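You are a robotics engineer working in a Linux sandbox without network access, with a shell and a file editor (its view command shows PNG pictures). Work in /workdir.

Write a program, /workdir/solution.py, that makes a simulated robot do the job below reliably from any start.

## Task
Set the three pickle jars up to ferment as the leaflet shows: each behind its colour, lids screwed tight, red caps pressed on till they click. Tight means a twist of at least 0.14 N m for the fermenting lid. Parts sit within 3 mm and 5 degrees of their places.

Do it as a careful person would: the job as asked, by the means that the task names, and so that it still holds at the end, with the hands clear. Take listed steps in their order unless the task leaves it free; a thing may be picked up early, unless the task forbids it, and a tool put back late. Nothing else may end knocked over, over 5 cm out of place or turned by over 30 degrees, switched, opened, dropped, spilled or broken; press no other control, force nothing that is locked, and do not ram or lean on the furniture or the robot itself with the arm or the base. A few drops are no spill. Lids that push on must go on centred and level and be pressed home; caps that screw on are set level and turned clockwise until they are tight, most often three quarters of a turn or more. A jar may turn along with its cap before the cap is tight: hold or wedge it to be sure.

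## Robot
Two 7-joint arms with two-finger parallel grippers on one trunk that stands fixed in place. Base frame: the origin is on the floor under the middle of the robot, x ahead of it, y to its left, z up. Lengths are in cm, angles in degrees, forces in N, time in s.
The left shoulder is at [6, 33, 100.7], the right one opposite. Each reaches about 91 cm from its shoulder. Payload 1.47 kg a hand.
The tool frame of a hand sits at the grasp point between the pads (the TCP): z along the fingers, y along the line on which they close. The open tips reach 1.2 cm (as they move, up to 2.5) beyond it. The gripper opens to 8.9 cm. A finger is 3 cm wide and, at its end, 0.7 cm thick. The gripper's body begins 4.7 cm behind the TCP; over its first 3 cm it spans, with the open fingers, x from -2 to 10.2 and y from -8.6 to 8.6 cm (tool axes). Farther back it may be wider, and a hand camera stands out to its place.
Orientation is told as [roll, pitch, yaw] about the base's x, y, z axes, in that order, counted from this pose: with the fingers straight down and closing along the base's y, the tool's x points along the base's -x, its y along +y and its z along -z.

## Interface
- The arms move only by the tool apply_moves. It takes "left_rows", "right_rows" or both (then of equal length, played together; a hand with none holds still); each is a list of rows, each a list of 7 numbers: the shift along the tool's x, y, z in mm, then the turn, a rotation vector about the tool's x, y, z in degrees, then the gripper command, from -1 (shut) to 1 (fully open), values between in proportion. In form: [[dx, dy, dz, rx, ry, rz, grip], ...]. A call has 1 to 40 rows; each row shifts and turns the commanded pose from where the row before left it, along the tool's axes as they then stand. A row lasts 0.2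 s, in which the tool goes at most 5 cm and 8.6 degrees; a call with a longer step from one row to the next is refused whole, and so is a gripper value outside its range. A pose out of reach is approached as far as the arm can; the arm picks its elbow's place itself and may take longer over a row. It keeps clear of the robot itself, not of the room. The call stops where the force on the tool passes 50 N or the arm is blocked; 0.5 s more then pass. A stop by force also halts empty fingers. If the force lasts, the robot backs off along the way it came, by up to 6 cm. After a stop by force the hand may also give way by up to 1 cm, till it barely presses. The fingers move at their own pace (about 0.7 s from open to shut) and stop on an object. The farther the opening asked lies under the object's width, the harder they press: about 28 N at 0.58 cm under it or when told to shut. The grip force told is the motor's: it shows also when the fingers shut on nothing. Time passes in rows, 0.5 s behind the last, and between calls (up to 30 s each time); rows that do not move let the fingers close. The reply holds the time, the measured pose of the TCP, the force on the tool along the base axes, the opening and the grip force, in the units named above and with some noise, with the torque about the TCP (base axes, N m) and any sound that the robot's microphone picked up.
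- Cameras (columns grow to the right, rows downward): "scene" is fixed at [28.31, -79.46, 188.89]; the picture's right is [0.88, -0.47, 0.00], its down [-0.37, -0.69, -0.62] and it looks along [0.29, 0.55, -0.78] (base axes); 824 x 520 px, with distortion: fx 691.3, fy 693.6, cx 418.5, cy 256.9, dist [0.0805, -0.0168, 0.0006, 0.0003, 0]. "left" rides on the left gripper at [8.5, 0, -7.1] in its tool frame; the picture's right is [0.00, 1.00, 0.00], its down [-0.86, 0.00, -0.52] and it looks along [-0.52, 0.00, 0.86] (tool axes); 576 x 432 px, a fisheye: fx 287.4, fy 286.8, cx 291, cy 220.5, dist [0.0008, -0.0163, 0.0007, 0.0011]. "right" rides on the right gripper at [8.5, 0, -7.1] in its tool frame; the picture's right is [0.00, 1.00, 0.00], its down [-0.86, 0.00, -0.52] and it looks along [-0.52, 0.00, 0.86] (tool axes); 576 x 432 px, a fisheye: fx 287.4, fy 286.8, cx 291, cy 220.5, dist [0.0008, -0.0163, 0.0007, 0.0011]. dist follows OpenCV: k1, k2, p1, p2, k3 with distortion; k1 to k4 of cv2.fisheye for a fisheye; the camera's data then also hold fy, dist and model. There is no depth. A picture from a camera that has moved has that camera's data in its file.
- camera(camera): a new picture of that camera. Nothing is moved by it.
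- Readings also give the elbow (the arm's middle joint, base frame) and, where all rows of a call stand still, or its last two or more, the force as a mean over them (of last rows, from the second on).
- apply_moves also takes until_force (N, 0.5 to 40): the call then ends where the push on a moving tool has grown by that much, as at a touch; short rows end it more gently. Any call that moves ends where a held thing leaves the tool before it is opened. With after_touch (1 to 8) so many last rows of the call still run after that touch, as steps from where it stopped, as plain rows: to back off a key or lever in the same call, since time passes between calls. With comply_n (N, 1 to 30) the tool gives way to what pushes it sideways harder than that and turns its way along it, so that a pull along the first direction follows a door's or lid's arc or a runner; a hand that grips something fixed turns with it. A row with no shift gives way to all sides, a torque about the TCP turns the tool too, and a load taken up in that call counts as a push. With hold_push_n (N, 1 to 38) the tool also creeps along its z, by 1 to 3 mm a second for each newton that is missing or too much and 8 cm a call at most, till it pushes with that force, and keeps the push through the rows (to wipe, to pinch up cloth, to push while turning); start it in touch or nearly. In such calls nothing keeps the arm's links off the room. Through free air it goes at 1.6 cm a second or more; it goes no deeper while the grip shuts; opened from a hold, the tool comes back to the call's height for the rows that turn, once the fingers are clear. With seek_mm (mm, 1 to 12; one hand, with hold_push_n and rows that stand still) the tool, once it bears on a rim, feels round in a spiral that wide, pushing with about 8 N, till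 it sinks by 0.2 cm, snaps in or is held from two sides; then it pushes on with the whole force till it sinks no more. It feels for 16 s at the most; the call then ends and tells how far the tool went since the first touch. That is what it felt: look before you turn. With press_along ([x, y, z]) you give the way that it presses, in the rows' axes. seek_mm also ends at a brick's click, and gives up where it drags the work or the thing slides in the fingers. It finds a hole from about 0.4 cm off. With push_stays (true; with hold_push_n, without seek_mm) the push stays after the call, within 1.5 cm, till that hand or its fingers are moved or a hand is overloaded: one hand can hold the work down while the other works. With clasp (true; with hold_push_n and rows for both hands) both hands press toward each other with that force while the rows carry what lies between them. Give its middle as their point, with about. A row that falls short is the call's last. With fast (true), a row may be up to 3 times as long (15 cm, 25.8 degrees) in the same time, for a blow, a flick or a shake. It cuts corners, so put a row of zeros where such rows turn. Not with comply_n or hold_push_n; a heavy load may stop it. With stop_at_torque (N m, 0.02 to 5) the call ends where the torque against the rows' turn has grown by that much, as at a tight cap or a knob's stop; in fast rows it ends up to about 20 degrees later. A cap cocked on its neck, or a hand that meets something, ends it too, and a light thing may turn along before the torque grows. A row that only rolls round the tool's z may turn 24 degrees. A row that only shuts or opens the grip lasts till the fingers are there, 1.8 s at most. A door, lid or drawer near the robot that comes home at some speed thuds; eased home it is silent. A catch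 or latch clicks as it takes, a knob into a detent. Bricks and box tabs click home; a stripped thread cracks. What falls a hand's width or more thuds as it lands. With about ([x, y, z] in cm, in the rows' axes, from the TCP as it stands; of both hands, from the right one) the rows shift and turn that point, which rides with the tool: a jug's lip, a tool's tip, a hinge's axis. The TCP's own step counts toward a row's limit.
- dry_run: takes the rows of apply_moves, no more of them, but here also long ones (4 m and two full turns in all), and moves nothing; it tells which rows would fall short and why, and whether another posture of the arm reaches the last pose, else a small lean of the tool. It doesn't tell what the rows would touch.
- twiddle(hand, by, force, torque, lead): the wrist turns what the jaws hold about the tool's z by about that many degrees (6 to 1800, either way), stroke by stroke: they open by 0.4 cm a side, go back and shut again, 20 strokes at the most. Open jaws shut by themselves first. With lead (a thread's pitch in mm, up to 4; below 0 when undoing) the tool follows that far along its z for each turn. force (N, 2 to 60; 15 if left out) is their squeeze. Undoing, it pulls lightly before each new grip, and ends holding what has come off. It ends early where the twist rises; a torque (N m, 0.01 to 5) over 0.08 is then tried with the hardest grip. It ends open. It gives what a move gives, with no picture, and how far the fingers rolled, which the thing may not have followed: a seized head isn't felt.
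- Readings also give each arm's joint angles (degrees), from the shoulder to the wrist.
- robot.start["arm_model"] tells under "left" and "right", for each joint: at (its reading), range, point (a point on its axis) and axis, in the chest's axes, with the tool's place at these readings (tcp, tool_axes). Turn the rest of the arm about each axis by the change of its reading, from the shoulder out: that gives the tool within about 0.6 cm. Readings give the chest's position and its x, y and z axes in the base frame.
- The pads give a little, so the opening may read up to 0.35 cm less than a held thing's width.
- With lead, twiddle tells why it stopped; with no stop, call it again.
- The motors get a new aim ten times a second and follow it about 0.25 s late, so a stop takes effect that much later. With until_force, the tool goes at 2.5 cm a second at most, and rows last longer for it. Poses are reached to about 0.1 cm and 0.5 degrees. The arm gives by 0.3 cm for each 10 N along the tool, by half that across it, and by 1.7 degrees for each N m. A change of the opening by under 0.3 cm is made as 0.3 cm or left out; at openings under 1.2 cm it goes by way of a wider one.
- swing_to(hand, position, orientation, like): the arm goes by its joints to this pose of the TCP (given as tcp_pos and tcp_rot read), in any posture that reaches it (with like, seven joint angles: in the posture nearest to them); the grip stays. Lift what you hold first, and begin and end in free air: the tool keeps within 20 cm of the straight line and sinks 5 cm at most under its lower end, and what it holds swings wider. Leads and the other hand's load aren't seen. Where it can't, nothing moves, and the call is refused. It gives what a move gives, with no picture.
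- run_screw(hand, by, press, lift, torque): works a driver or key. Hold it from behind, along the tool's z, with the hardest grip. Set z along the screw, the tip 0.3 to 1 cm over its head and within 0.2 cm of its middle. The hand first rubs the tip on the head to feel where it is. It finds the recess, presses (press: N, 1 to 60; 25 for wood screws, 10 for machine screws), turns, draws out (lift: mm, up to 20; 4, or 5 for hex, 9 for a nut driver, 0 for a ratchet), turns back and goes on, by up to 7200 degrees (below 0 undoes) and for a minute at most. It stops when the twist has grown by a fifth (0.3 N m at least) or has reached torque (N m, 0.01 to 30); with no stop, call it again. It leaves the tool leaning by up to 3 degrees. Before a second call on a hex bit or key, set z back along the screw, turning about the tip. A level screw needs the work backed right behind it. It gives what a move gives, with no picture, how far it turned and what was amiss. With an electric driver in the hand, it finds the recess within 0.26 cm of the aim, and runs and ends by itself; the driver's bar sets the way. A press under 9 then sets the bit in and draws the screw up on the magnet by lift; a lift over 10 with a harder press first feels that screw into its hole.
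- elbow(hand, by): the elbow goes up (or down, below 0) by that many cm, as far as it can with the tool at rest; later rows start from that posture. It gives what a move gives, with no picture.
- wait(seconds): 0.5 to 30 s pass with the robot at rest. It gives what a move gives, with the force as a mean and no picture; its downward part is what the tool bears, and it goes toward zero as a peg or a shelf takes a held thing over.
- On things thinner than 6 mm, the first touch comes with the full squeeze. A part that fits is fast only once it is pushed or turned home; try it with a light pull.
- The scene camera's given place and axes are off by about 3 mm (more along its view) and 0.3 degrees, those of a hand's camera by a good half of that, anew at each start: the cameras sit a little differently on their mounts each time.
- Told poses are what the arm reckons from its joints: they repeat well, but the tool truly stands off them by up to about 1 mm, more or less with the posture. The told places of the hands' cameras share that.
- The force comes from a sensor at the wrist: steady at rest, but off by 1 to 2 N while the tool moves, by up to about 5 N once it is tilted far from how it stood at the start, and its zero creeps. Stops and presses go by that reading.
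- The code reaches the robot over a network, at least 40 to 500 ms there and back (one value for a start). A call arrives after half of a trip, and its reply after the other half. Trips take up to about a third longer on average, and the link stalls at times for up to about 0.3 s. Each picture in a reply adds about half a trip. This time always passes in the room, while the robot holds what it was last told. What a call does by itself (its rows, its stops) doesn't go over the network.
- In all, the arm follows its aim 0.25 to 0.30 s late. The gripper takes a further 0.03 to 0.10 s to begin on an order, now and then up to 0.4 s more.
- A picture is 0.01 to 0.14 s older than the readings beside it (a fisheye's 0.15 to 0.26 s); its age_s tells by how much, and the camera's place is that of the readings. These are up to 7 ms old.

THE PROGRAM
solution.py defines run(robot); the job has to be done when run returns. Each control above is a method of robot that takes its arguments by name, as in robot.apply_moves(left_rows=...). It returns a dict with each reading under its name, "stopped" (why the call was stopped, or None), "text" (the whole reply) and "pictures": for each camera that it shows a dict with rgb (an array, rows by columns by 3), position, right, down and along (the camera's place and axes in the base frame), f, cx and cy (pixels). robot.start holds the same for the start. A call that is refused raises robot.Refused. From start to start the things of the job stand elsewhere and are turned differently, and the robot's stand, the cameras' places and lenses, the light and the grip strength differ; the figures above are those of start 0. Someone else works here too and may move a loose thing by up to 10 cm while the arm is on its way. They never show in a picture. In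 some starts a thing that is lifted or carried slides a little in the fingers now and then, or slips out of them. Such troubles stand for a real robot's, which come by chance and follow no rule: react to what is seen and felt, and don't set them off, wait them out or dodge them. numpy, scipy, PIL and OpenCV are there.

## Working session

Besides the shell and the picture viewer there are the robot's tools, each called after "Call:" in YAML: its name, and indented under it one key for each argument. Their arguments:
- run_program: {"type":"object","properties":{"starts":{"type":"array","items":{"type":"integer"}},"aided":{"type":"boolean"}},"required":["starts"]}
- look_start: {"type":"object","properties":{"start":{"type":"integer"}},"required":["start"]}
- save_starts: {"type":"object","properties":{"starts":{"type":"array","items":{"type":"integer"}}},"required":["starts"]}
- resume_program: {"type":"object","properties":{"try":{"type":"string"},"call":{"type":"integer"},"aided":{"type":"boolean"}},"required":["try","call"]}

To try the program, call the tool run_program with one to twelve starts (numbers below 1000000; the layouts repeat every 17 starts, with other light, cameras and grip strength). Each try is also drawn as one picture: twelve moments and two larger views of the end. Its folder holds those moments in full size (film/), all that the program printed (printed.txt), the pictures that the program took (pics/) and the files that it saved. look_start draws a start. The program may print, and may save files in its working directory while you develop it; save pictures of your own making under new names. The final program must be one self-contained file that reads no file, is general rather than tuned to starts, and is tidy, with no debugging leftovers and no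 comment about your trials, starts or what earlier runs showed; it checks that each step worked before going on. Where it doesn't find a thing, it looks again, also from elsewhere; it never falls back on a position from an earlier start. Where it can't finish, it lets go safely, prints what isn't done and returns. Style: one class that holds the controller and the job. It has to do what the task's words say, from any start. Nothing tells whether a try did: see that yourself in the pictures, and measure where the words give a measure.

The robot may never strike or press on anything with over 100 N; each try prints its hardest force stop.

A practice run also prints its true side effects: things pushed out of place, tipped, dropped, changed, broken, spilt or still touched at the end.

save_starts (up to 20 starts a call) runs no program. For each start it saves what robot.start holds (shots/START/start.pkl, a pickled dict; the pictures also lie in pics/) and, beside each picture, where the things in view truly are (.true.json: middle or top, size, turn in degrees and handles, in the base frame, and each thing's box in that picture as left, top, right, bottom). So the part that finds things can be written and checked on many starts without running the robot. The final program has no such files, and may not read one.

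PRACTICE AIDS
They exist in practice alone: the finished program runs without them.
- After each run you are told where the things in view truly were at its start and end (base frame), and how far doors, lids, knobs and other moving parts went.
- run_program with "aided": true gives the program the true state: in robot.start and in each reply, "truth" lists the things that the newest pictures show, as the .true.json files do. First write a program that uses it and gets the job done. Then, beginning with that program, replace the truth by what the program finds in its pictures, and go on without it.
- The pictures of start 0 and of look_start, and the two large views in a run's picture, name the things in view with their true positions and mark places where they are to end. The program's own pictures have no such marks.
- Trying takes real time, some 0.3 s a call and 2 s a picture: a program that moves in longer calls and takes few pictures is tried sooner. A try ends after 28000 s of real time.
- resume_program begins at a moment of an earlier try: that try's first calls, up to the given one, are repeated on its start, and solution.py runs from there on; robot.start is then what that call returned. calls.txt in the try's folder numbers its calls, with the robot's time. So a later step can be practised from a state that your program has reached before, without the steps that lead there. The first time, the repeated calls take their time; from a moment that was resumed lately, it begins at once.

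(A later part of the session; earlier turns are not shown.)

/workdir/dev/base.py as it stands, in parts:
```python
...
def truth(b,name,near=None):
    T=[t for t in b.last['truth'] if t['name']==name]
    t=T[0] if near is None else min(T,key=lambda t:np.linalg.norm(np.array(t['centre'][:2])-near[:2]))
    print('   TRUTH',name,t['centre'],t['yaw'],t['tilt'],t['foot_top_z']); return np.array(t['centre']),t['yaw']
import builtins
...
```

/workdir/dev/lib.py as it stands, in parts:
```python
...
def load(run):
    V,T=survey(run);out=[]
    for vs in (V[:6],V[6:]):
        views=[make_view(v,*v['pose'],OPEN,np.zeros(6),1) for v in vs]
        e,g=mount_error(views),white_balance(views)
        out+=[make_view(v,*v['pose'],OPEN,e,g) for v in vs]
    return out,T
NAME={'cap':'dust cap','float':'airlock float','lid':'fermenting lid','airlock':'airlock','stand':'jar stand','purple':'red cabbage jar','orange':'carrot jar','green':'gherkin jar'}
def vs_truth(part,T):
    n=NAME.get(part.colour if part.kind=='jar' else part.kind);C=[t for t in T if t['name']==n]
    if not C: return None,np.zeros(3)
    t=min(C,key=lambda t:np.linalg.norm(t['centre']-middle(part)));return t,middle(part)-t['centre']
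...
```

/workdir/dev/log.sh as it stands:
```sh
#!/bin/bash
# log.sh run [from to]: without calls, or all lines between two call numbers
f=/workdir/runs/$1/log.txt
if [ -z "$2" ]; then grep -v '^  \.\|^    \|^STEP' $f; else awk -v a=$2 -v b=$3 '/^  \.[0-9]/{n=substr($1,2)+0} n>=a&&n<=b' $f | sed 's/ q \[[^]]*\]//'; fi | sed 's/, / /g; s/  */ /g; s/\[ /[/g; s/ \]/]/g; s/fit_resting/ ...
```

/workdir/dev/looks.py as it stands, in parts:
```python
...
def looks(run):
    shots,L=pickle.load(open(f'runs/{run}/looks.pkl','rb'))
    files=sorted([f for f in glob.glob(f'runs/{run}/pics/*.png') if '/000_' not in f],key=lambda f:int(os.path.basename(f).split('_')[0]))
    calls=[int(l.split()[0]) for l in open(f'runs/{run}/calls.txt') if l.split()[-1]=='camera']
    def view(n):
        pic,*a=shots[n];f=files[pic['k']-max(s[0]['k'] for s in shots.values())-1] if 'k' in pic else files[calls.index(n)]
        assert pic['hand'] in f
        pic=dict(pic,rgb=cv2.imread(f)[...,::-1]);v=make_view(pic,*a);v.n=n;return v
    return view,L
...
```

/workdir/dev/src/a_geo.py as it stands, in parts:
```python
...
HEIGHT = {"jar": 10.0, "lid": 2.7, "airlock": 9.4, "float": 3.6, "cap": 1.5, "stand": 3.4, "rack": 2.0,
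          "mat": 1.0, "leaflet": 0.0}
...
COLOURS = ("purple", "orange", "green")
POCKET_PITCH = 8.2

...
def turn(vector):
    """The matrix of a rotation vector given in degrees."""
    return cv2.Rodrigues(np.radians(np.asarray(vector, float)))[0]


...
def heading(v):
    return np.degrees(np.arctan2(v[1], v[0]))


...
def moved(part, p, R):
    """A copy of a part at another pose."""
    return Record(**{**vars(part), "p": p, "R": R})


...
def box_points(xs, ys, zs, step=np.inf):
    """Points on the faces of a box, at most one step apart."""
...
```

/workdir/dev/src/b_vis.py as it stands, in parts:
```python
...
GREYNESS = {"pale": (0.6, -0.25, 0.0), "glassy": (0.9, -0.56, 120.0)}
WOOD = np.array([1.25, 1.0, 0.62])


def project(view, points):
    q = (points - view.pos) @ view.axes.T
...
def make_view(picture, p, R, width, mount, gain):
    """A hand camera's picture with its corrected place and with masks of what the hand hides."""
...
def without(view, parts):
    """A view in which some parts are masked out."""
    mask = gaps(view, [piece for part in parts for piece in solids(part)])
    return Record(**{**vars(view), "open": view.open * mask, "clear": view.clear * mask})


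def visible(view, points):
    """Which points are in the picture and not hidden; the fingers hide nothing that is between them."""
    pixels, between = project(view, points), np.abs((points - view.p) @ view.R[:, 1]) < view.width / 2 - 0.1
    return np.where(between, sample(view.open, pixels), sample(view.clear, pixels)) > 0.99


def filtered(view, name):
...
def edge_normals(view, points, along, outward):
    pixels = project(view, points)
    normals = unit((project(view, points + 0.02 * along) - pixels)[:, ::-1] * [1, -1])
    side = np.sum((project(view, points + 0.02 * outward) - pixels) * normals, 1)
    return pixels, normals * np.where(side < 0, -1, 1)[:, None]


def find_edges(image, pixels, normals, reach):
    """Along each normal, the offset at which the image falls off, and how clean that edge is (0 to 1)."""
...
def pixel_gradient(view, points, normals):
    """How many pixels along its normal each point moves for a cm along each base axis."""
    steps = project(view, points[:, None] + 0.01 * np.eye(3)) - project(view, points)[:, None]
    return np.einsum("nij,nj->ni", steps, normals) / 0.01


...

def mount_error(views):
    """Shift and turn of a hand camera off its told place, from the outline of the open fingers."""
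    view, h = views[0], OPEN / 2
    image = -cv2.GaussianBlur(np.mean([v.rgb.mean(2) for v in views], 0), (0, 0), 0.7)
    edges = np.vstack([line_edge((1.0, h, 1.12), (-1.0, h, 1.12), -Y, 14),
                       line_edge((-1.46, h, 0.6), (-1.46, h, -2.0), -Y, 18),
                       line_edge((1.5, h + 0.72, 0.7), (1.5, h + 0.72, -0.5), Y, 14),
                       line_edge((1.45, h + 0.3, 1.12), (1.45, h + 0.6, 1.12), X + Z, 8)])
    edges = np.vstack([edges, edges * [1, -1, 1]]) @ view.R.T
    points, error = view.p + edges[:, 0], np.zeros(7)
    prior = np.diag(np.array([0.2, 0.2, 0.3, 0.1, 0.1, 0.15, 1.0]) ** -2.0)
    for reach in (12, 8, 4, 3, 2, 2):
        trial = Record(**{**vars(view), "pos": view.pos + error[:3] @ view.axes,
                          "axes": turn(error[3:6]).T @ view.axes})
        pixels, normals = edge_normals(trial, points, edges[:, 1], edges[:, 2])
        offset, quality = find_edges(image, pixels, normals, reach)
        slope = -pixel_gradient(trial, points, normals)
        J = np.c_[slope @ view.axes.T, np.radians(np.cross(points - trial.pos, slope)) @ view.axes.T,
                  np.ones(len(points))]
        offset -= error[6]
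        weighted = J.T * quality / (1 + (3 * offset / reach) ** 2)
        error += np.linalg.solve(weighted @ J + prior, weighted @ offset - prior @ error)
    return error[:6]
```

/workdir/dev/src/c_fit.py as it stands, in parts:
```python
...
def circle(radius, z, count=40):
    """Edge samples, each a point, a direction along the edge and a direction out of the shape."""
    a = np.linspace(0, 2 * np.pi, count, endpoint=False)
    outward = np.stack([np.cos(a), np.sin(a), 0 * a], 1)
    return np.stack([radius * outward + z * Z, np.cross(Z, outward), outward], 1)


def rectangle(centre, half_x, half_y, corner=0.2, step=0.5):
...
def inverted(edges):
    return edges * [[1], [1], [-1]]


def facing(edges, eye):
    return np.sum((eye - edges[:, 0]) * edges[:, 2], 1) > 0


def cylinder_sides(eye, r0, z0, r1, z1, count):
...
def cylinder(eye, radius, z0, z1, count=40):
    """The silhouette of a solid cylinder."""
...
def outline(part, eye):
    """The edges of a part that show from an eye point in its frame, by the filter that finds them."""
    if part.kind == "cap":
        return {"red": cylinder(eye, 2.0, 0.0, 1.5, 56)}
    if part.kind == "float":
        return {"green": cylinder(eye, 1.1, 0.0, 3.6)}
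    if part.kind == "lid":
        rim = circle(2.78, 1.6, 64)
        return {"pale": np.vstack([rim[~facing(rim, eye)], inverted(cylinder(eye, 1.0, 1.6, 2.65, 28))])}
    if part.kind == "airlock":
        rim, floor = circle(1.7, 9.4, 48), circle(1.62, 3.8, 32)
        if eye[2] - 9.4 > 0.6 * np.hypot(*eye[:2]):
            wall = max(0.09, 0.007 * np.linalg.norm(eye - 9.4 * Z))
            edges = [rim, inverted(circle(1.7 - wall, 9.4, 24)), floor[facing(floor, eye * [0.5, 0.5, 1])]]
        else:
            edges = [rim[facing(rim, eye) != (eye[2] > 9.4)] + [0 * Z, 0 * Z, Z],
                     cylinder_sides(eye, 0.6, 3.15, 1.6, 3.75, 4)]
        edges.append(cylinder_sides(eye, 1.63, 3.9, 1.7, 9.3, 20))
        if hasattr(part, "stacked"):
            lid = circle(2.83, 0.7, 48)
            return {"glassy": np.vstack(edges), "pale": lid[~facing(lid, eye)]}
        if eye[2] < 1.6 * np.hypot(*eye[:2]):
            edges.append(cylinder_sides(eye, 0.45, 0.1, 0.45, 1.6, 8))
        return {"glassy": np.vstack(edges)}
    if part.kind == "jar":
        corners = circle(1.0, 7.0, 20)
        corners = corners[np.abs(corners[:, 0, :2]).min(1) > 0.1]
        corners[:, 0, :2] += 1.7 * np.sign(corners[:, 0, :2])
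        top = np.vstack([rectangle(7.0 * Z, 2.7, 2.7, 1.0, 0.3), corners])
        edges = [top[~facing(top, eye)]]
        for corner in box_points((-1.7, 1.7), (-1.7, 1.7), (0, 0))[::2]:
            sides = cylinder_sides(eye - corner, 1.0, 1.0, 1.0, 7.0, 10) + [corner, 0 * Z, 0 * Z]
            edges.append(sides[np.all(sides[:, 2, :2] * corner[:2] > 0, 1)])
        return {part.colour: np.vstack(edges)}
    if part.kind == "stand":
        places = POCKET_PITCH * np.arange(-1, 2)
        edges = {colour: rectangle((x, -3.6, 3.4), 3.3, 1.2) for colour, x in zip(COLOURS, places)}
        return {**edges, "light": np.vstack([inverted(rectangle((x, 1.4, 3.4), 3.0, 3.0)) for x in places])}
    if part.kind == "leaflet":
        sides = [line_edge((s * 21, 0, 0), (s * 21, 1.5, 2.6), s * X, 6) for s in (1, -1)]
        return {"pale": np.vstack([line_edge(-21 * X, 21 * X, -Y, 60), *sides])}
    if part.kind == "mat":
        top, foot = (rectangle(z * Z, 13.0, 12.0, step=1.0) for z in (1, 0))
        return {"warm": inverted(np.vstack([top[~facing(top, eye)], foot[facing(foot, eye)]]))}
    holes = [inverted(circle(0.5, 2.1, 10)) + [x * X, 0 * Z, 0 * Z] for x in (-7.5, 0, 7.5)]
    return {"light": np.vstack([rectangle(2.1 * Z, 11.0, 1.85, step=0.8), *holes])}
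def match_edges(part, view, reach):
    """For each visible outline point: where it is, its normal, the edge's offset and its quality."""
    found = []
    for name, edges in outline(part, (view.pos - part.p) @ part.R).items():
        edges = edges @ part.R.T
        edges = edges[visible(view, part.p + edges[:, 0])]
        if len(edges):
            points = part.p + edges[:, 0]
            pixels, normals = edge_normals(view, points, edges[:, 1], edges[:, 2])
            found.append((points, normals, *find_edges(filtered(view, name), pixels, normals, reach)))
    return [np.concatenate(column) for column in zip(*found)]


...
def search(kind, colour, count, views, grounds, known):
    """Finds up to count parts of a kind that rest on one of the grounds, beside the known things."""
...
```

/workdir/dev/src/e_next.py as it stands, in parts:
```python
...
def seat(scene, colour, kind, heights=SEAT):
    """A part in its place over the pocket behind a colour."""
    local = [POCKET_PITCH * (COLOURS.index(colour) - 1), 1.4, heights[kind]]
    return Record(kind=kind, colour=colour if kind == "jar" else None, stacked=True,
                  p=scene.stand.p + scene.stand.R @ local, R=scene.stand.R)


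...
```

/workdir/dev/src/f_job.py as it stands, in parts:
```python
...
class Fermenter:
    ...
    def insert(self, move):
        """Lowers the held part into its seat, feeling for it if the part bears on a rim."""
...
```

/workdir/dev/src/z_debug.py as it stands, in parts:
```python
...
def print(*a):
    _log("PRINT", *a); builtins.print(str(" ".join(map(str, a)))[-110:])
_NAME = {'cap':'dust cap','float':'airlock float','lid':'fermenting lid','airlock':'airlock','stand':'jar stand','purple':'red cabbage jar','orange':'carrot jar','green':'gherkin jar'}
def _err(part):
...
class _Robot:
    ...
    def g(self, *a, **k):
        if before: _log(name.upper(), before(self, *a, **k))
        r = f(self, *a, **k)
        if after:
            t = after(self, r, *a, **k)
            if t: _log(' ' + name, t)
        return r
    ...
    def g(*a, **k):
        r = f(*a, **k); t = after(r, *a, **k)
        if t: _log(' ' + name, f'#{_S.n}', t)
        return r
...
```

```bash
cd /workdir; export W=135; dev/log.sh 013_start13 39 46; dev/log.sh 013_start13 102 108;  dev/log.sh 013_start12 109 115; dev/log.sh 013_start13 416 432
```

```text
 .40 t94 ap l3 [74.97 15.27 85.6] [.0 7.4 167.3] F [.1 .4 -3.0] T [-.05 .03 -.01] w 5.8 
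 .41 t95 ap l2 [74.94 15.41 85.63] [.1 7.4 167.3] F [.3 -.1 -3.1] T [.02 .06 .0] w 5.8 
 .42 t96 ap l16 until=3.0 [74.97 15.41 84.86] [.1 7.3 167.3] F [-.1 .0 -3.3] T [.01 .04 .01] w 5.8 in row 6 (left hand): the force on t
 lower 2.32 foot [74.86 15.44 76.92]
 .43 t113 ap l10 hold_=8 seek_=4 [74.98 16.59 82.66] [.7 7.3 165.3] F [-5.6 -3.7 6.1] T [-.16 .14 -.07] w 5.8 {'the left tool went sinc
 .44 t115 ap l1 [74.98 16.59 82.67] [.7 7.3 165.3] F [.1 .0 .2] T [.0 .01 .0] w 6.76 
 .45 t117 ap l7 [75.09 17.15 87.96] [.2 7.4 165.7] F [.4 -.4 .2] T [.05 .05 .0] w 6.76 
 fw #46 purplejar [74.85 16.52 79.89] sc .59 ERR [-.15 .02 -.11] dyaw .9 moved [. 1.09 -.01]
STEP after call 46
PICK orangejar [74.75 45.4 80.03] left lean 16 cost 1.5
 .102 t229 ap l2 [72.11 8.78 87.77] [-.1 16.0 165.3] F [.5 .1 .3] T [.03 .01 .01] w 5.6 
 .103 t230 ap l2 [72.14 8.62 87.77] [-.1 16.0 165.2] F [-.1 -.1 .6] T [.01 .02 .0] w 5.6 
 .104 t232 ap l9 until=3.0 [72.14 8.66 87.77] [-.1 16.0 165.3] F [-.1 .1 1.0] T [.03 .02 .01] w 5.6 in row 3 (left hand): the force on 
 lower 1.66 foot [72.36 8.65 85.23]
 .105 t238 ap l10 hold_=8 seek_=4 [72.48 8.82 86.82] [.3 16.1 165.3] F [.0 -.9 .8] T [-.03 -.05 -.02] w 5.6 in row 10 (left hand): it s
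 .106 t239 ap l1 [72.48 8.83 86.81] [.3 16.1 165.3] F [.1 .3 .5] T [-.04 .05 -.01] w 6.76 
 .107 t240 ap l5 [72.54 8.85 90.72] [.3 16.1 165.3] F [.0 .1 .1] T [-.02 .01 .0] w 6.76 
 fw #108 lid [72.42 8.81 85.31] sc .61 ERR [-.08 .11 -.09] tyaw -150.0 moved [-.52 -.39 .09]
STEP after call 108
TIGHTEN orange
 .109 t230 ap l2 [69.93 6.33 87.75] [-.3 7.8 120.1] F [.1 .0 -.1] T [.01 .01 .0] w 5.68 
 .110 t232 ap l2 [69.9 6.24 87.75] [-.3 7.8 120.1] F [-.3 .1 -.1] T [.0 -.04 .01] w 5.68 
 .111 t233 ap l9 until=3.0 [69.91 6.23 87.7] [-.2 7.8 120.1] F [-.5 .2 .4] T [-.02 -.06 .01] w 5.68 in row 3 (left hand): the force on 
 lower 1.56 foot [69.99 6.18 85.2]
 .112 t251 ap l10 hold_=8 seek_=4 [69.99 6.26 86.68] [.0 8.3 118.6] F [-4.7 -2.2 9.2] T [-.11 .14 .04] w 5.6 {'the left tool went since
 .113 t252 ap l1 [69.97 6.26 86.68] [.0 8.3 118.6] F [-.2 -.1 .3] T [.04 -.02 .01] w 6.64 
 .114 t254 ap l5 [70.05 6.49 89.81] [-.1 8.1 118.6] F [.0 .2 .2] T [-.02 -.01 .0] w 6.64 
 fw #115 lid [70.03 6.29 85.41] sc .61 ERR [.13 .09 .01] tyaw -107.0 moved [-.17 .32 .12]
STEP after call 115
TIGHTEN orange
 .416 t855 ap l2 [74.65 16.53 97.44] [-.2 17.6 165.1] F [-.2 .1 .0] T [.0 -.02 .01] w 3.92 
 .417 t856 ap l2 [74.65 16.52 97.44] [-.2 17.6 165.1] F [-.1 .1 .3] T [-.01 .0 .01] w 3.92 
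 .418 t857 ap l2 [74.7 16.39 97.46] [-.2 17.6 165.1] F [-.1 .3 -.1] T [-.05 -.01 .0] w 3.92 
 .419 t859 ap l10 until=3.0 [74.71 16.36 96.82] [-.2 17.5 165.1] F [.1 .1 .4] T [.0 .04 .0] w 3.92 in row 6 (left hand): the force on t
 lower 1.28 foot [74.78 16.36 93.55]
 .420 t868 ap l10 hold_=8 seek_=4 [74.41 16.15 95.76] [-.3 18.8 165.1] F [.2 .8 .6] T [-.08 .02 -.02] w 3.92 in row 10 (left hand): it 
PRESS ('left' 26)
 .421 t869 ap l2 [74.42 16.15 95.75] [-.4 18.8 165.1] F [.4 .5 1.2] T [-.04 .06 .0] w 3.92 
 .422 t870 ap l4 [74.55 16.16 95.72] [-.4 19.1 165.1] F [.6 .2 4.3] T [.02 -.03 .02] w 3.92 
 .423 t872 ap l4 [74.52 16.18 95.7] [-.4 19.6 165.1] F [1.3 .2 7.7] T [.03 -.13 .01] w 3.92 
 .424 t873 ap l4 [74.5 16.18 95.67] [-.5 20.1 165.1] F [1.6 1.0 12.0] T [-.02 -.18 .0] w 3.92 
 .425 t874 ap l4 [74.49 16.15 95.64] [-.6 20.4 165.1] F [1.1 1.3 16.0] T [.03 -.13 .01] w 3.92 
 .426 t876 ap l4 [74.46 16.16 95.63] [-.6 20.6 165.1] F [1.3 1.4 20.1] T [.07 -.1 .02] w 3.92 
 .427 t877 ap l4 [74.49 16.16 95.62] [-.5 20.9 165.2] F [-.3 1.7 25.4] T [.06 -.04 .03] w 3.92 
 .428 t878 ap l3 [74.46 16.15 95.62] [-.6 21.0 165.2] F [.4 2.0 25.6] T [.06 -.06 .02] w 3.92 
 .429 t880 ap l3 [74.48 16.17 95.53] [-.7 21.2 165.2] F [.8 2.6 26.4] T [.04 -.15 .0] w 3.92 {'heard': 'snap'}
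 .430 t882 ap l7 [74.46 16.19 95.84] [-.5 18.9 165.1] F [1.1 .4 -.5] T [.06 -.06 .01] w 3.92 
 .431 t884 ap l1 [74.41 16.1 95.73] [-.5 18.9 165.1] F [-.3 -.2 .4] T [.04 -.01 .03] w 4.92 
 .432 t886 ap l4 [74.45 16.19 98.05] [-.5 18.9 165.1] F [-.2 .2 -.2] T [-.03 -.04 .0] w 4.92 
 fw #433 cap [74.7 16.45 93.31] sc .70 ERR [-. .05 -.19] tyaw -49.0 moved [-.51 -.63 -.01]
STEP after call 433
PICK cap [60.05 -36.26 75.75] right lean 24 cost 1.8
```

```bash
cd /workdir; python3 - <<'E'
import re,glob,numpy as np
for f in sorted(glob.glob('runs/013*/log.txt')):
    L=open(f).readlines();o=[]
    pos=lambda l:np.array(re.search(r'\[(.*?)\]',l)[1].split(),float)
    for i,l in enumerate(L):
        if l.startswith('PICK'): k=l.split()[1][-3:]
        if l.startswith(' lower') and float(l.split()[1])>0.8:
            c=L[i-1];row=re.search(r'in row (\d+)',c);F=re.search(r'F (\[.*?\])',c)[1]
            print(f.split('/')[1][9:],c.split()[0],k,'row',row and row[1],'went',(pos(c)-pos(L[i-2])).round(2),'foot',pos(l)[2],F,'seek',(pos(L[i+1])-pos(c)).round(2),L[i+1].split(']')[-1].strip()[-48:])
E
```

```text
12 .90 jar row 6 went [-0.08  0.02 -0.7 ] foot 76.95 [0.3, -0.1, -3.1] seek [-0.16  0.3  -2.05] '}
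12 .111 lid row 3 went [ 0.01 -0.01 -0.05] foot 85.2 [-0.5, 0.2, 0.4] seek [ 0.08  0.03 -1.02] '}
12 .161 lid row 4 went [ 0.06  0.   -0.19] foot 85.16 [-0.4, 0.1, 1.2] seek [ 0.04 -0.15 -0.97] '}
12 .316 ock row 6 went [ 0.07  0.02 -0.52] foot 86.06 [-0.4, 0.2, 0.5] seek [-0.25  0.23 -1.83] '}
12 .341 ock row 6 went [ 0.01  0.01 -0.64] foot 85.98 [0.2, 0.5, 1.2] seek [-0.26 -0.04 -1.78] '}
12 .433 cap row 7 went [ 0.01 -0.03 -0.75] foot 93.44 [0.0, 0.5, 1.0] seek [ 0.14 -0.09 -0.9 ] '}
12 .456 cap row 7 went [-0.02  0.06 -0.81] foot 93.48 [-0.2, 0.5, 1.1] seek [ 0.07 -0.03 -0.59] '}
12 .502 cap row 7 went [ 0.03 -0.03 -0.84] foot 93.49 [-0.6, 0.2, 1.3] seek [ 0.1   0.06 -0.97] '}
13 .42 jar row 6 went [ 0.03  0.   -0.77] foot 76.92 [-0.1, 0.0, -3.3] seek [ 0.01  1.18 -2.2 ] '}
13 .64 jar row 7 went [ 0.09 -0.01 -0.83] foot 76.95 [-0.1, 0.2, -3.4] seek [-0.19  0.92 -2.15] '}
13 .83 jar row 6 went [ 0.05 -0.04 -0.77] foot 76.96 [-0.4, 0.1, -3.1] seek [-0.66 -0.6  -2.11] '}
13 .104 lid row 3 went [0.   0.04 0.  ] foot 85.23 [-0.1, 0.1, 1.0] seek [ 0.34  0.16 -0.95] '}
13 .156 lid row 3 went [ 0.02  0.   -0.04] foot 85.22 [0.0, -0.1, 1.2] seek [ 0.01  0.29 -0.98] '}
13 .225 lid row 3 went [ 0.03 -0.01 -0.03] foot 85.22 [0.0, 0.2, 0.7] seek [-0.12 -0.35 -1.01] '}
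13 .280 ock row 5 went [ 0.    0.05 -0.39] foot 86.13 [0.1, -0.1, 0.7] seek [-0.24 -0.15 -1.81] '}
13 .419 cap row 6 went [ 0.01 -0.03 -0.64] foot 93.55 [0.1, 0.1, 0.4] seek [-0.3  -0.21 -1.06] '}
13 .451 cap row 7 went [ 0.05  0.08 -0.72] foot 93.48 [0.3, -0.2, 0.7] seek [-0.05  0.02 -1.04] '}
16 .93 lid row 4 went [ 0.01  0.01 -0.26] foot 84.99 [0.0, -0.2, 0.7] seek [ 0.06 -0.19 -0.98] '}
16 .145 lid row 3 went [ 0.05 -0.03 -0.2 ] foot 85.04 [0.7, -0.9, 0.0] seek [ 0.09 -0.13 -0.94] '}
16 .206 lid row 4 went [ 0.05 -0.01 -0.19] foot 85.02 [0.0, -0.1, 0.4] seek [ 0.04 -0.17 -0.98] '}
16 .328 ock row 5 went [ 0.    0.03 -0.42] foot 86.41 [0.1, -0.3, 0.2] seek [-0.24  0.18 -1.8 ] '}
4 .139 jar row 7 went [ 0.   -0.01 -1.01] foot 76.6 [-0.4, 0.3, -3.3] seek [-0.47  0.22 -1.73] '}
4 .160 lid row 3 went [ 0.03  0.   -0.13] foot 84.97 [-0.6, 0.2, 0.7] seek [ 0.09 -0.06 -1.05] '}
4 .266 lid row 4 went [-0.07 -0.05 -0.35] foot 84.87 [0.0, -0.7, 0.1] seek [ 0.15 -0.14 -0.75] '}
```

```bash
cd /workdir; export OMP_NUM_THREADS=1 OPENBLAS_NUM_THREADS=1; cat > dev/calib.py <<'E'
# joint calibration of shape numbers and a common mount bias against truth
import sys; sys.path.insert(0,'dev')
import lib
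from looks import *
P0=dict(c_rt=2.,c_zt=1.5,c_rb=2.,c_zb=0.,c_rs=2.,f_rt=1.1,f_zt=3.6,f_rb=1.1,f_zb=0.,f_rs=1.1,l_r=2.78,l_z=1.6,g_rt=1.,g_zt=2.65,g_rb=1.,g_zb=1.6,g_rs=1.,
 a_r=1.7,a_z=9.4,a_rf=1.62,a_zf=3.8,a_s0=1.63,a_s1=1.7,j_h=2.7,j_z=7.,j_c=1.0,j_hs=2.7,s_h=3.,s_y=1.4,s_px=3.3,s_py=1.2,s_pc=-3.6,s_pz=3.4)
def cyl(eye,P,k,n):
    E=[]
    for r,z,top in ((P[k+'_rb'],P[k+'_zb'],0),(P[k+'_rt'],P[k+'_zt'],1)):
        c=circle(r,z,n);c=c[facing(circle(P0[k+'_rs'],z,n),eye)!=top];c[:,2,2]=1 if top else -1;E.append(c)
    h=P0[k+'_zt']-P0[k+'_zb']
    s=cylinder_sides(eye,P0[k+'_rs'],P0[k+'_zb'],P0[k+'_rs'],P0[k+'_zt'],int(n*h/8/P0[k+'_rs'])+1);s[:,0]+=(P[k+'_rs']-P0[k+'_rs'])*s[:,2]
    return np.vstack(E+[s])
def shape(part,eye,P):
    k=part.kind
    if k=='cap': return {'red':cyl(eye,P,'c',56)}
    if k=='float': return {'green':cyl(eye,P,'f',40)}
    if k=='lid': return {'pale':np.vstack([circle(P['l_r'],P['l_z'],64)[~facing(circle(2.8,0,64),eye)],inverted(cyl(eye,P,'g',28))])}
    if k=='airlock':
        s=cylinder_sides(eye,1.63,3.9,1.7,9.3,20);u=(s[:,0,2:]-3.9)/5.4;s[:,0]+=((P['a_s0']-1.63)*(1-u)+(P['a_s1']-1.7)*u)*s[:,2]
        return {'glassy':np.vstack([circle(P['a_r'],P['a_z'],48),circle(P['a_rf'],P['a_zf'],32)[facing(circle(1.62,0,32),eye*[.5,.5,1])],s])}
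    if k=='jar':
        def top(h,z,c):
            co=circle(c,z,20);co=co[np.abs(co[:,2,:2]).min(1)>0.1];co[:,0,:2]+=(h-c)*np.sign(co[:,0,:2]);r=rectangle(z*Z,2.7,2.7,1.,.3);r[:,0]+=(h-2.7)*r[:,2];return np.vstack([r,co])
        E=[top(P['j_h'],P['j_z'],P['j_c'])[~facing(top(2.7,7,1),eye)]]
        for corner in box_points((-1.7,1.7),(-1.7,1.7),(0,0))[::2]:
            s=cylinder_sides(eye-corner,1.,1.,1.,7.,10);s[:,0]+=(P['j_c']-1)*s[:,2]+corner/1.7*(P['j_hs']-P['j_c']);E.append(s[np.all(s[:,2,:2]*corner[:2]>0,1)])
        return {part.colour:np.vstack(E)}
    xs=POCKET_PITCH*np.arange(-1,2)
    def rect(c,hx,hy,a,b): r=rectangle(c,hx,hy);r[:,0]+=r[:,2]*[a-hx,b-hy,0];return r
    return {**{c:rect((x,P['s_pc'],P['s_pz']),3.3,1.2,P['s_px'],P['s_py']) for c,x in zip(COLOURS,xs)},'light':np.vstack([inverted(rect((x,P['s_y'],3.4),3,3,P['s_h'],P['s_h'])) for x in xs])}
D=[]
for run in [os.path.basename(r) for a in sys.argv[1:] for r in sorted(glob.glob('runs/'+a+'*'))]:
    view,L=looks(run);seen=set();held={l[2][-1]:l[1] for l in L if l[0]=='held'}
    for tag,part,ns,start,T in L:
        n=ns[-1];t,e=vs_truth(part,T)
        if t is None or t['tilt']>0 or np.linalg.norm(e)>0.5 or (n,tag) in seen or part.score<.3 or (part.kind=='stand' and part.score<.7) or (part.kind in('float',) and part.p[2]>85 and tag=='rest'): continue
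        seen.add((n,tag));z=(t['foot_top_z'][0]+t['centre'][2]-{'lid':2.65}.get(part.kind,HEIGHT[part.kind])/2)/2
        if abs(z-round(z))<.06 and z<76: z=round(z)
        v=view(n)
        if tag=='rest' and n in held: v=without(v,[held[n]])
        D.append(Record(run=run,v=v,part=moved(part,np.r_[t['centre'][:2],z],turn(heading(part.R[:,0])*Z)),d=np.zeros(3)))
print(len(D),'looks');P=dict(P0);K=list(P);M=np.zeros(7)
for it,reach in enumerate((5,4,3,3,2,2,2)):
    pr=np.r_[[.25]*len(K),.1,.1,.1,.15,.15,.15,.5]**-2.;cur=np.r_[[P[k]-P0[k] for k in K],M];A=np.diag(pr);b=-pr*cur;sc={}
    for d in D:
        v=Record(**{**vars(d.v),'pos':d.v.pos+M[:3]@d.v.axes,'axes':turn(M[3:6]).T@d.v.axes});part=d.part;eye=(d.v.pos-part.p)@part.R;S=shape(part,eye,P)
        ks=[k for k in K if k[0]==part.kind[0] or (k[0]=='g' and part.kind=='lid')];Sd={k:shape(part,eye,{**P,k:P[k]+.01}) for k in ks};Js=[];rs=[];ws=[]
        for name,E in S.items():
            W=E@part.R.T;pts=part.p+d.d+W[:,0];m=visible(v,pts)
            if not m.any(): continue
            px,nr=edge_normals(v,pts[m],W[m,1],W[m,2]);o,q=find_edges(filtered(v,name),px,nr,reach);sl=pixel_gradient(v,pts[m],nr)
            J=np.zeros((m.sum(),len(K)+10))
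            for k in ks: J[:,K.index(k)]=np.sum(((Sd[k][name][m,0]-E[m,0])@part.R.T)*sl,1)/.01
            J[:,len(K):]=np.c_[-sl@v.axes.T,np.radians(np.cross(pts[m]-v.pos,-sl))@v.axes.T,np.ones(m.sum()),sl]
            o=o-M[6];Js.append(J);rs.append(o);ws.append(.3*q**2/(1+(2.5*o/reach)**2));sc.setdefault(part.kind,[]).append(np.mean(q*np.exp(-(o/2)**2)))
        if not Js: continue
        J,r,w=np.vstack(Js),np.concatenate(rs),np.concatenate(ws);H=(J.T*w)@J;g=(J.T*w)@r
        N=np.linalg.inv(H[-3:,-3:]+np.eye(3)/.06**2);gn=g[-3:]-d.d/.06**2;d.s=(N,gn,H[-3:,:-3])
        A+=H[:-3,:-3]-H[:-3,-3:]@N@H[-3:,:-3];b+=g[:-3]-H[:-3,-3:]@N@gn
    x=np.linalg.solve(A,b)
    for k,dx in zip(K,x): P[k]+=dx
    M+=x[len(K):]
    for d in D:
        if hasattr(d,'s'): d.d=d.d+d.s[0]@(d.s[1]-d.s[2]@x)
    if it in(0,6): print({k:round(float(np.mean(s)),2) for k,s in sc.items()})
print({k:round(float(v),2) for k,v in P.items()},M.round(3))
for k in NAME:
    e=np.array([d.d for d in D if (d.part.colour or d.part.kind)==k])
    if len(e): print(k,len(e),e.mean(0),e.std(0))
for r in sorted({d.run for d in D}): print(r,np.mean([d.d for d in D if d.run==r],0),end=' ')
E
time python3 dev/calib.py 013
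```

```text
352 looks
{'airlock': 0.47, 'jar': 0.43, 'stand': 0.57, 'lid': 0.58, 'float': 0.49, 'cap': 0.47}
{'airlock': 0.6, 'jar': 0.65, 'stand': 0.79, 'lid': 0.84, 'float': 0.75, 'cap': 0.85}
{'c_rt': 1.95, 'c_zt': 1.38, 'c_rb': 1.92, 'c_zb': -0.07, 'c_rs': 1.94, 'f_rt': 1.03, 'f_zt': 3.5, 'f_rb': 1.03, 'f_zb': -0.1, 'f_rs': 1.03, 'l_r': 2.84, 'l_z': 1.57, 'g_rt': 1.1, 'g_zt': 2.58, 'g_rb': 1.09, 'g_zb': 1.66, 'g_rs': 1.1, 'a_r': 1.69, 'a_z': 9.42, 'a_rf': 1.67, 'a_zf': 3.93, 'a_s0': 1.67, 'a_s1': 1.68, 'j_h': 2.62, 'j_z': 7.1, 'j_c': 1.07, 'j_hs': 2.64, 's_h': 3.03, 's_y': 1.22, 's_px': 3.24, 's_py': 1.14, 's_pc': -3.68, 's_pz': 3.43} [ 0.02 -0.02 -0.08 -0.08  0.08 -0.08  0.42]
cap 29 [ 0.02  0.01 -0.  ] [0.04 0.04 0.02]
float 28 [ 0.   -0.02 -0.  ] [0.03 0.03 0.01]
lid 100 [ 0.    0.01 -0.  ] [0.03 0.04 0.03]
airlock 78 [0.01 0.   0.  ] [0.02 0.03 0.01]
stand 26 [ 0.    0.01 -0.  ] [0.04 0.04 0.03]
purple 33 [ 0. -0. -0.] [0.04 0.03 0.02]
orange 35 [ 0. -0. -0.] [0.03 0.03 0.02]
green 23 [0.01 0.   0.  ] [0.04 0.03 0.02]
013_start12 [0.03 0.03 0.01] 013_start13 [-0.01 -0.    0.01] 013_start14 [-0.    0.02 -0.  ] 013_start15 [-0.01 -0.05  0.01] 013_start16 [-0.01 -0.01 -0.01] 013_start4 [ 0.01 -0.   -0.02] 
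real	0m20.573s
user	0m16.723s
sys	0m3.539s
```

```bash
cd /workdir; export OMP_NUM_THREADS=1 OPENBLAS_NUM_THREADS=1; grep -h seek runs/013_start13/log.txt | sed 's/.*\] //' | head -5; python3 dev/looks.py 130 1.5 4 013_start14 49 013_start15 54 013_start16 345 013_start13 433; dev/log.sh 013_start16 316 345 | grep -v "^ \.\(32[0-9]\|33[0-9]\)" | cut -c1-130 | tail -32
```

```text
 {'the left tool went since the first touch': '[-0.04, 1.13, -0.13]'}
 {'the left tool went since the first touch': '[-0.13, 0.88, -0.05]'}
 {'the left tool went since the first touch': '[-0.65, -0.68, -0.02]'}
in row 10 (left hand): it sank and bears again, or is held from two sides; the commanded pos {'the left tool went since the first touch': '[0.28, 0.19, -0.96]'}
in row 10 (left hand): it sank and bears again, or is held from two sides; the commanded pos {'the left tool went since the first touch': '[-0.02, 0.28, -0.99]'}
 .316 t684 ap r31 [78.07 -43.63 81.34] [.0 11.6 167.8] F [-.1 .3 -.1] T [-.07 -.03 -.02] w 8.83 
 .317 t685 ap r1 [78.07 -43.62 81.32] [.0 11.6 167.8] F [-.1 .3 .0] T [-.06 -.03 -.02] w 4.37 
 fr #318 airlock [75.48 -43.08 75.56] sc .61 tilt 90.0 ERR [-.12 .02 -.04] ttilt 90 tyaw -102.0 moved [-.23 .03 -.]
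 .319 t688 ap r12 until=6 [77.9 -43.57 76.73] [.0 11.6 167.8] F [-.1 .4 .1] T [-.07 -.02 -.02] w 4.37 
 fr #320 airlock [75.47 -43.08 75.57] sc .61 tilt 90.0 ERR [-.13 .02 -.03] ttilt 90 tyaw -102.0 moved [-.02 .01 .01]
LINE_UP orange
 fh #323 airlock [65.23 2.87 93.8] sc .64 tilt 1.8 ERR [-.17 .07 .1] tyaw -165.0 slid [.2 -. -.08] 2.0
 fw #323 lid [69.2 3.08 84.99] sc .29 ERR [.3 .08 -.01] tyaw -100.0 moved [.18 .04 .]
 fh #325 airlock [69.24 3.14 92.12] sc .51 tilt .4 ERR [-.16 .04 .12] ttilt 2 tyaw -165.0 slid [.02 -.04 .07] .0
 fw #325 lid [69.2 3.08 84.99] sc .29 ERR [.3 .08 -.01] tyaw -100.0 moved [.18 .04 .]
 lower 2.17 foot [69.21 3.1 86.41]
PRESS ('right' 15)
 fw #337 airlock [69.08 3.07 89.23] sc .49 ERR [-.02 -.03 .03] tyaw -165.0 moved [.06 .03 -.01]
STEP after call 337
PICK airlock [70.54 -19.87 76.82] right lean 72 cost 5.0
 fr #340 airlock [70.45 -20.04 76.81] sc .37 tilt 90.0 ERR [-.05 -.04 .11] ttilt 91 tyaw -112.0 moved [-.07 -.15 -.01]
 .341 t731 ap r12 until=6 [67.73 -19.02 78.04] [.1 -18.1 -21.4] F [-.1 .2 .1] T [-.03 -.02 -.02] w 4.24 
 fr #342 airlock [70.47 -20.01 76.79] sc .37 tilt 90.0 ERR [-.03 -.01 .09] ttilt 91 tyaw -112.0 moved [.02 .05 -.02]
 .343 t732 ap r1 [67.75 -19.02 78.03] [.1 -18.1 -21.4] F [.5 .3 .2] T [-.06 .02 -.04] w 3.36 
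LINE_UP purple
 .344 t739 ap r30 [63.81 10.97 96.37] [-.8 72.0 179.2] F [.2 -.2 -.3] T [-.01 -.04 .02] w 3.36 
 fh #345 airlock [65.2 10.97 93.4] sc .44 tilt .2 ERR [.1 -.03 .] ttilt 1 tyaw 127.0 slid [-.03 .01 .16] -.0
 fw #345 lid [68.53 11.22 84.99] sc .00 ERR [.03 .02 -.01] tyaw -133.0 moved [. . .]
PRINT Starting over from a new look: the lid is not where it was
```

View /workdir/dev/a.png

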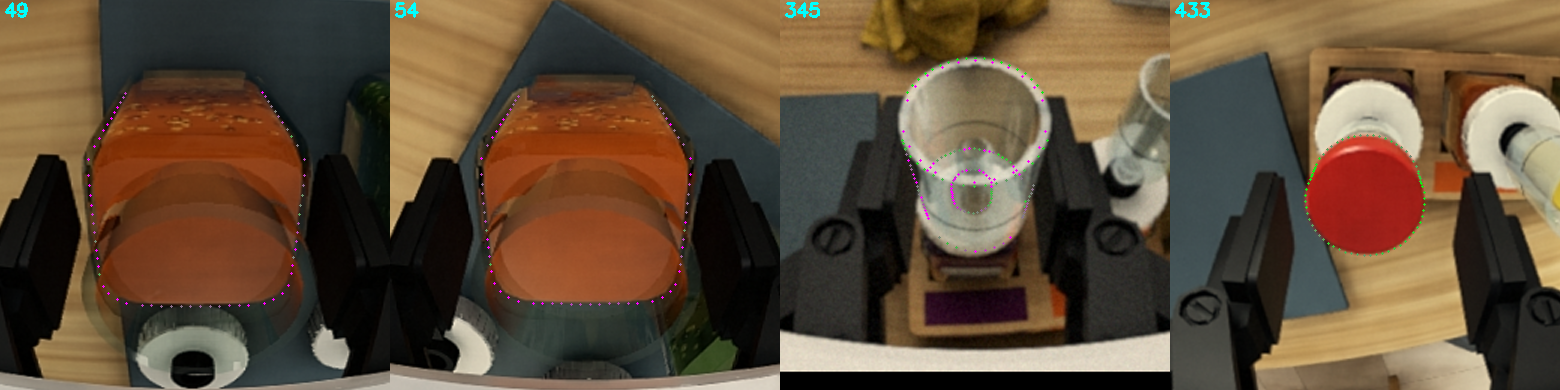

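```bash
cd /workdir; cat > dev/floats.py <<'E'
import sys; sys.path.insert(0,'dev')
from looks import *
for run in [os.path.basename(r) for a in sys.argv[1:] for r in sorted(glob.glob('runs/'+a+'*'))]:
    view,L=looks(run);H={};seen=set()
    for tag,part,ns,start,T in L:
        if ns[-1] in seen: continue
        seen.add(ns[-1]);A=[t for t in T if t['name']=='airlock' and t['centre'][2]>88]
        for t in T:
            if t['name']=='airlock float' and t['centre'][2]>88 and A:
                a=min(A,key=lambda a:np.linalg.norm(np.subtract(a['centre'],t['centre'])));d=np.subtract(t['centre'],a['centre'])[:2]
                if np.linalg.norm(d)<1:
                    k=min(list(H)+[a['centre'][1]+.0],key=lambda y:abs(y-a['centre'][1])>2);s=f"{'H' if t['centre'][2]>92 else ''}({d[0]*10:.0f},{d[1]*10:.0f})t{t['tilt']}"
                    if not H.setdefault(k,[]) or not H[k][-1].endswith(':'+s): H[k].append(f'{ns[-1]}:{s}')
    for k,h in H.items(): print(run,*h)
E
python3 dev/floats.py 013
```

```text
013_start12 362:H(2,0)t1 368:(0,1)t0 442:(-1,0)t0 470:(0,0)t0
013_start12 382:H(1,1)t1 391:(-2,0)t0 511:(-3,0)t0
013_start12 406:H(0,1)t1 414:(0,-1)t0 470:(-1,-1)t0 488:(0,1)t0
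013_start13 350:H(1,0)t1 359:(1,-1)t0 463:(2,-2)t0
013_start13 373:H(-1,0)t1 382:(0,-1)t0
013_start13 394:H(0,-1)t0 399:(0,-1)t0 489:(-1,0)t0
013_start4 399:H(1,2)t1 406:(2,3)t2
013_start4 418:H(1,-1)t1 427:(1,0)t0 474:(-1,0)t0
013_start4 440:H(1,0)t0 449:(0,0)t0
```

```bash
cd /workdir; export OMP_NUM_THREADS=1 OPENBLAS_NUM_THREADS=1; python3 - <<'E'
import sys; sys.path.insert(0,'dev'); from sub import *
sub('c_fit.py','cylinder(eye, 2.0, 0.0, 1.5, 56)','cylinder(eye, 1.94, -0.05, 1.39, 56)')
sub('c_fit.py','cylinder(eye, 1.1, 0.0, 3.6)','cylinder(eye, 1.03, -0.08, 3.5)')
sub('c_fit.py','circle(2.78, 1.6, 64)','circle(2.84, 1.57, 64)')
sub('c_fit.py','cylinder(eye, 1.0, 1.6, 2.65, 28)','cylinder(eye, 1.1, 1.66, 2.58, 28)')
sub('c_fit.py','circle(1.7, 9.4, 48), circle(1.62, 3.8, 32)','circle(1.69, 9.42, 48), circle(1.67, 3.93, 32)')
sub('c_fit.py','cylinder_sides(eye, 1.63, 3.9, 1.7, 9.3, 20)','cylinder_sides(eye, 1.67, 3.9, 1.68, 9.3, 20)')
sub('c_fit.py','circle(2.83, 0.7, 48)','circle(2.84, 0.7, 48)')
sub('c_fit.py','corners = circle(1.0, 7.0, 20)','corners = circle(1.07, 7.1, 20)')
sub('c_fit.py','+= 1.7 * np.sign','+= 1.55 * np.sign')
sub('c_fit.py','rectangle(7.0 * Z, 2.7, 2.7, 1.0, 0.3)','rectangle(7.1 * Z, 2.62, 2.62, 1.07, 0.3)')
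sub('c_fit.py','box_points((-1.7, 1.7), (-1.7, 1.7), (0, 0))','box_points((-1.57, 1.57), (-1.57, 1.57), (0, 0))')
sub('c_fit.py','cylinder_sides(eye - corner, 1.0, 1.0, 1.0, 7.0, 10)','cylinder_sides(eye - corner, 1.07, 1.0, 1.07, 7.0, 10)')
sub('c_fit.py','rectangle((x, -3.6, 3.4), 3.3, 1.2)','rectangle((x, -3.68, 3.43), 3.24, 1.14)')
sub('c_fit.py','''        return {**edges, "light": np.vstack([inverted(rectangle((x, 1.4, 3.4), 3.0, 3.0)) for x in places])}''','''        pockets = [rectangle((x, POCKET_BACK, 3.4), 3.03, 3.03) for x in places]
        return {**edges, "light": inverted(np.vstack(pockets))}''')
sub('a_geo.py','POCKET_PITCH = 8.2','POCKET_PITCH, POCKET_BACK = 8.2, 1.22')
sub('e_next.py','- 1), 1.4, heights','- 1), POCKET_BACK, heights')
sub('c_fit.py','''            found.append((points, normals, *find_edges(filtered(view, name), pixels, normals, reach)))''','''            pixels += BLOOM * normals
            found.append((points, normals, *find_edges(filtered(view, name), pixels, normals, reach)))''')
sub('b_vis.py','WOOD = np.array([1.25, 1.0, 0.62])\n','WOOD = np.array([1.25, 1.0, 0.62])\n# Pixels by which the bright side of an edge spreads.\nBLOOM = 0.4\n')
E
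cat > /tmp/t.py <<'E'
import sys; sys.path.insert(0,'dev')
import lib
from looks import *
src=open('dev/src/b_vis.py').read();src=src[src.index('def mount_error'):]
for run in ('013_start12','013_start13'):
    shots,_=pickle.load(open(f'runs/{run}/looks.pkl','rb'));view,L=looks(run);ns=sorted(shots)[1:7]
    V=[make_view(dict(shots[n][0],rgb=view(n).rgb),*shots[n][1:4],np.zeros(6),1) for n in ns];a=mount_error(V)
    g=dict(vars(lib));exec(src.replace('OPEN / 2','OPEN / 2 + 0.03'),g);print(a,g['mount_error'](V)-a)
E
python3 /tmp/t.py; grep -A1 "^SCENE" runs/013_start{4,16}/log.txt | cut -c1-30,90-200; grep -h "^    stand" runs/013_start{4,16}/log.txt
```

```text
[ 0.17  0.25 -0.19 -0.01  0.01 -0.12] [ 0.   -0.02 -0.06  0.   -0.    0.01]
[-0.16 -0.06 -0.23 -0.   -0.02 -0.09] [-0.   -0.02 -0.06 -0.    0.    0.01]
runs/013_start4/log.txt:SCENE  'orange': 0, 'green': 0} 
runs/013_start4/log.txt-    st
--
runs/013_start4/log.txt:SCENE 'purple': 1, 'orange': 0, 'green': 1} 
runs/013_start4/log.txt-    st
--
runs/013_start16/log.txt:SCENE, 'orange': 0, 'green': 0} 
runs/013_start16/log.txt-    s
--
runs/013_start16/log.txt:SCENE3] {'purple': 2, 'orange': 2, 'green': 3} 
runs/013_start16/log.txt-    s
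    stand [68.38 -2.94 75.53] 0.80   
    stand [68.44 -2.93 75.52] 0.61   
    stand [67.58  2.94 75.62] 0.82   
    stand [67.62  2.95 75.74] 0.43   
```

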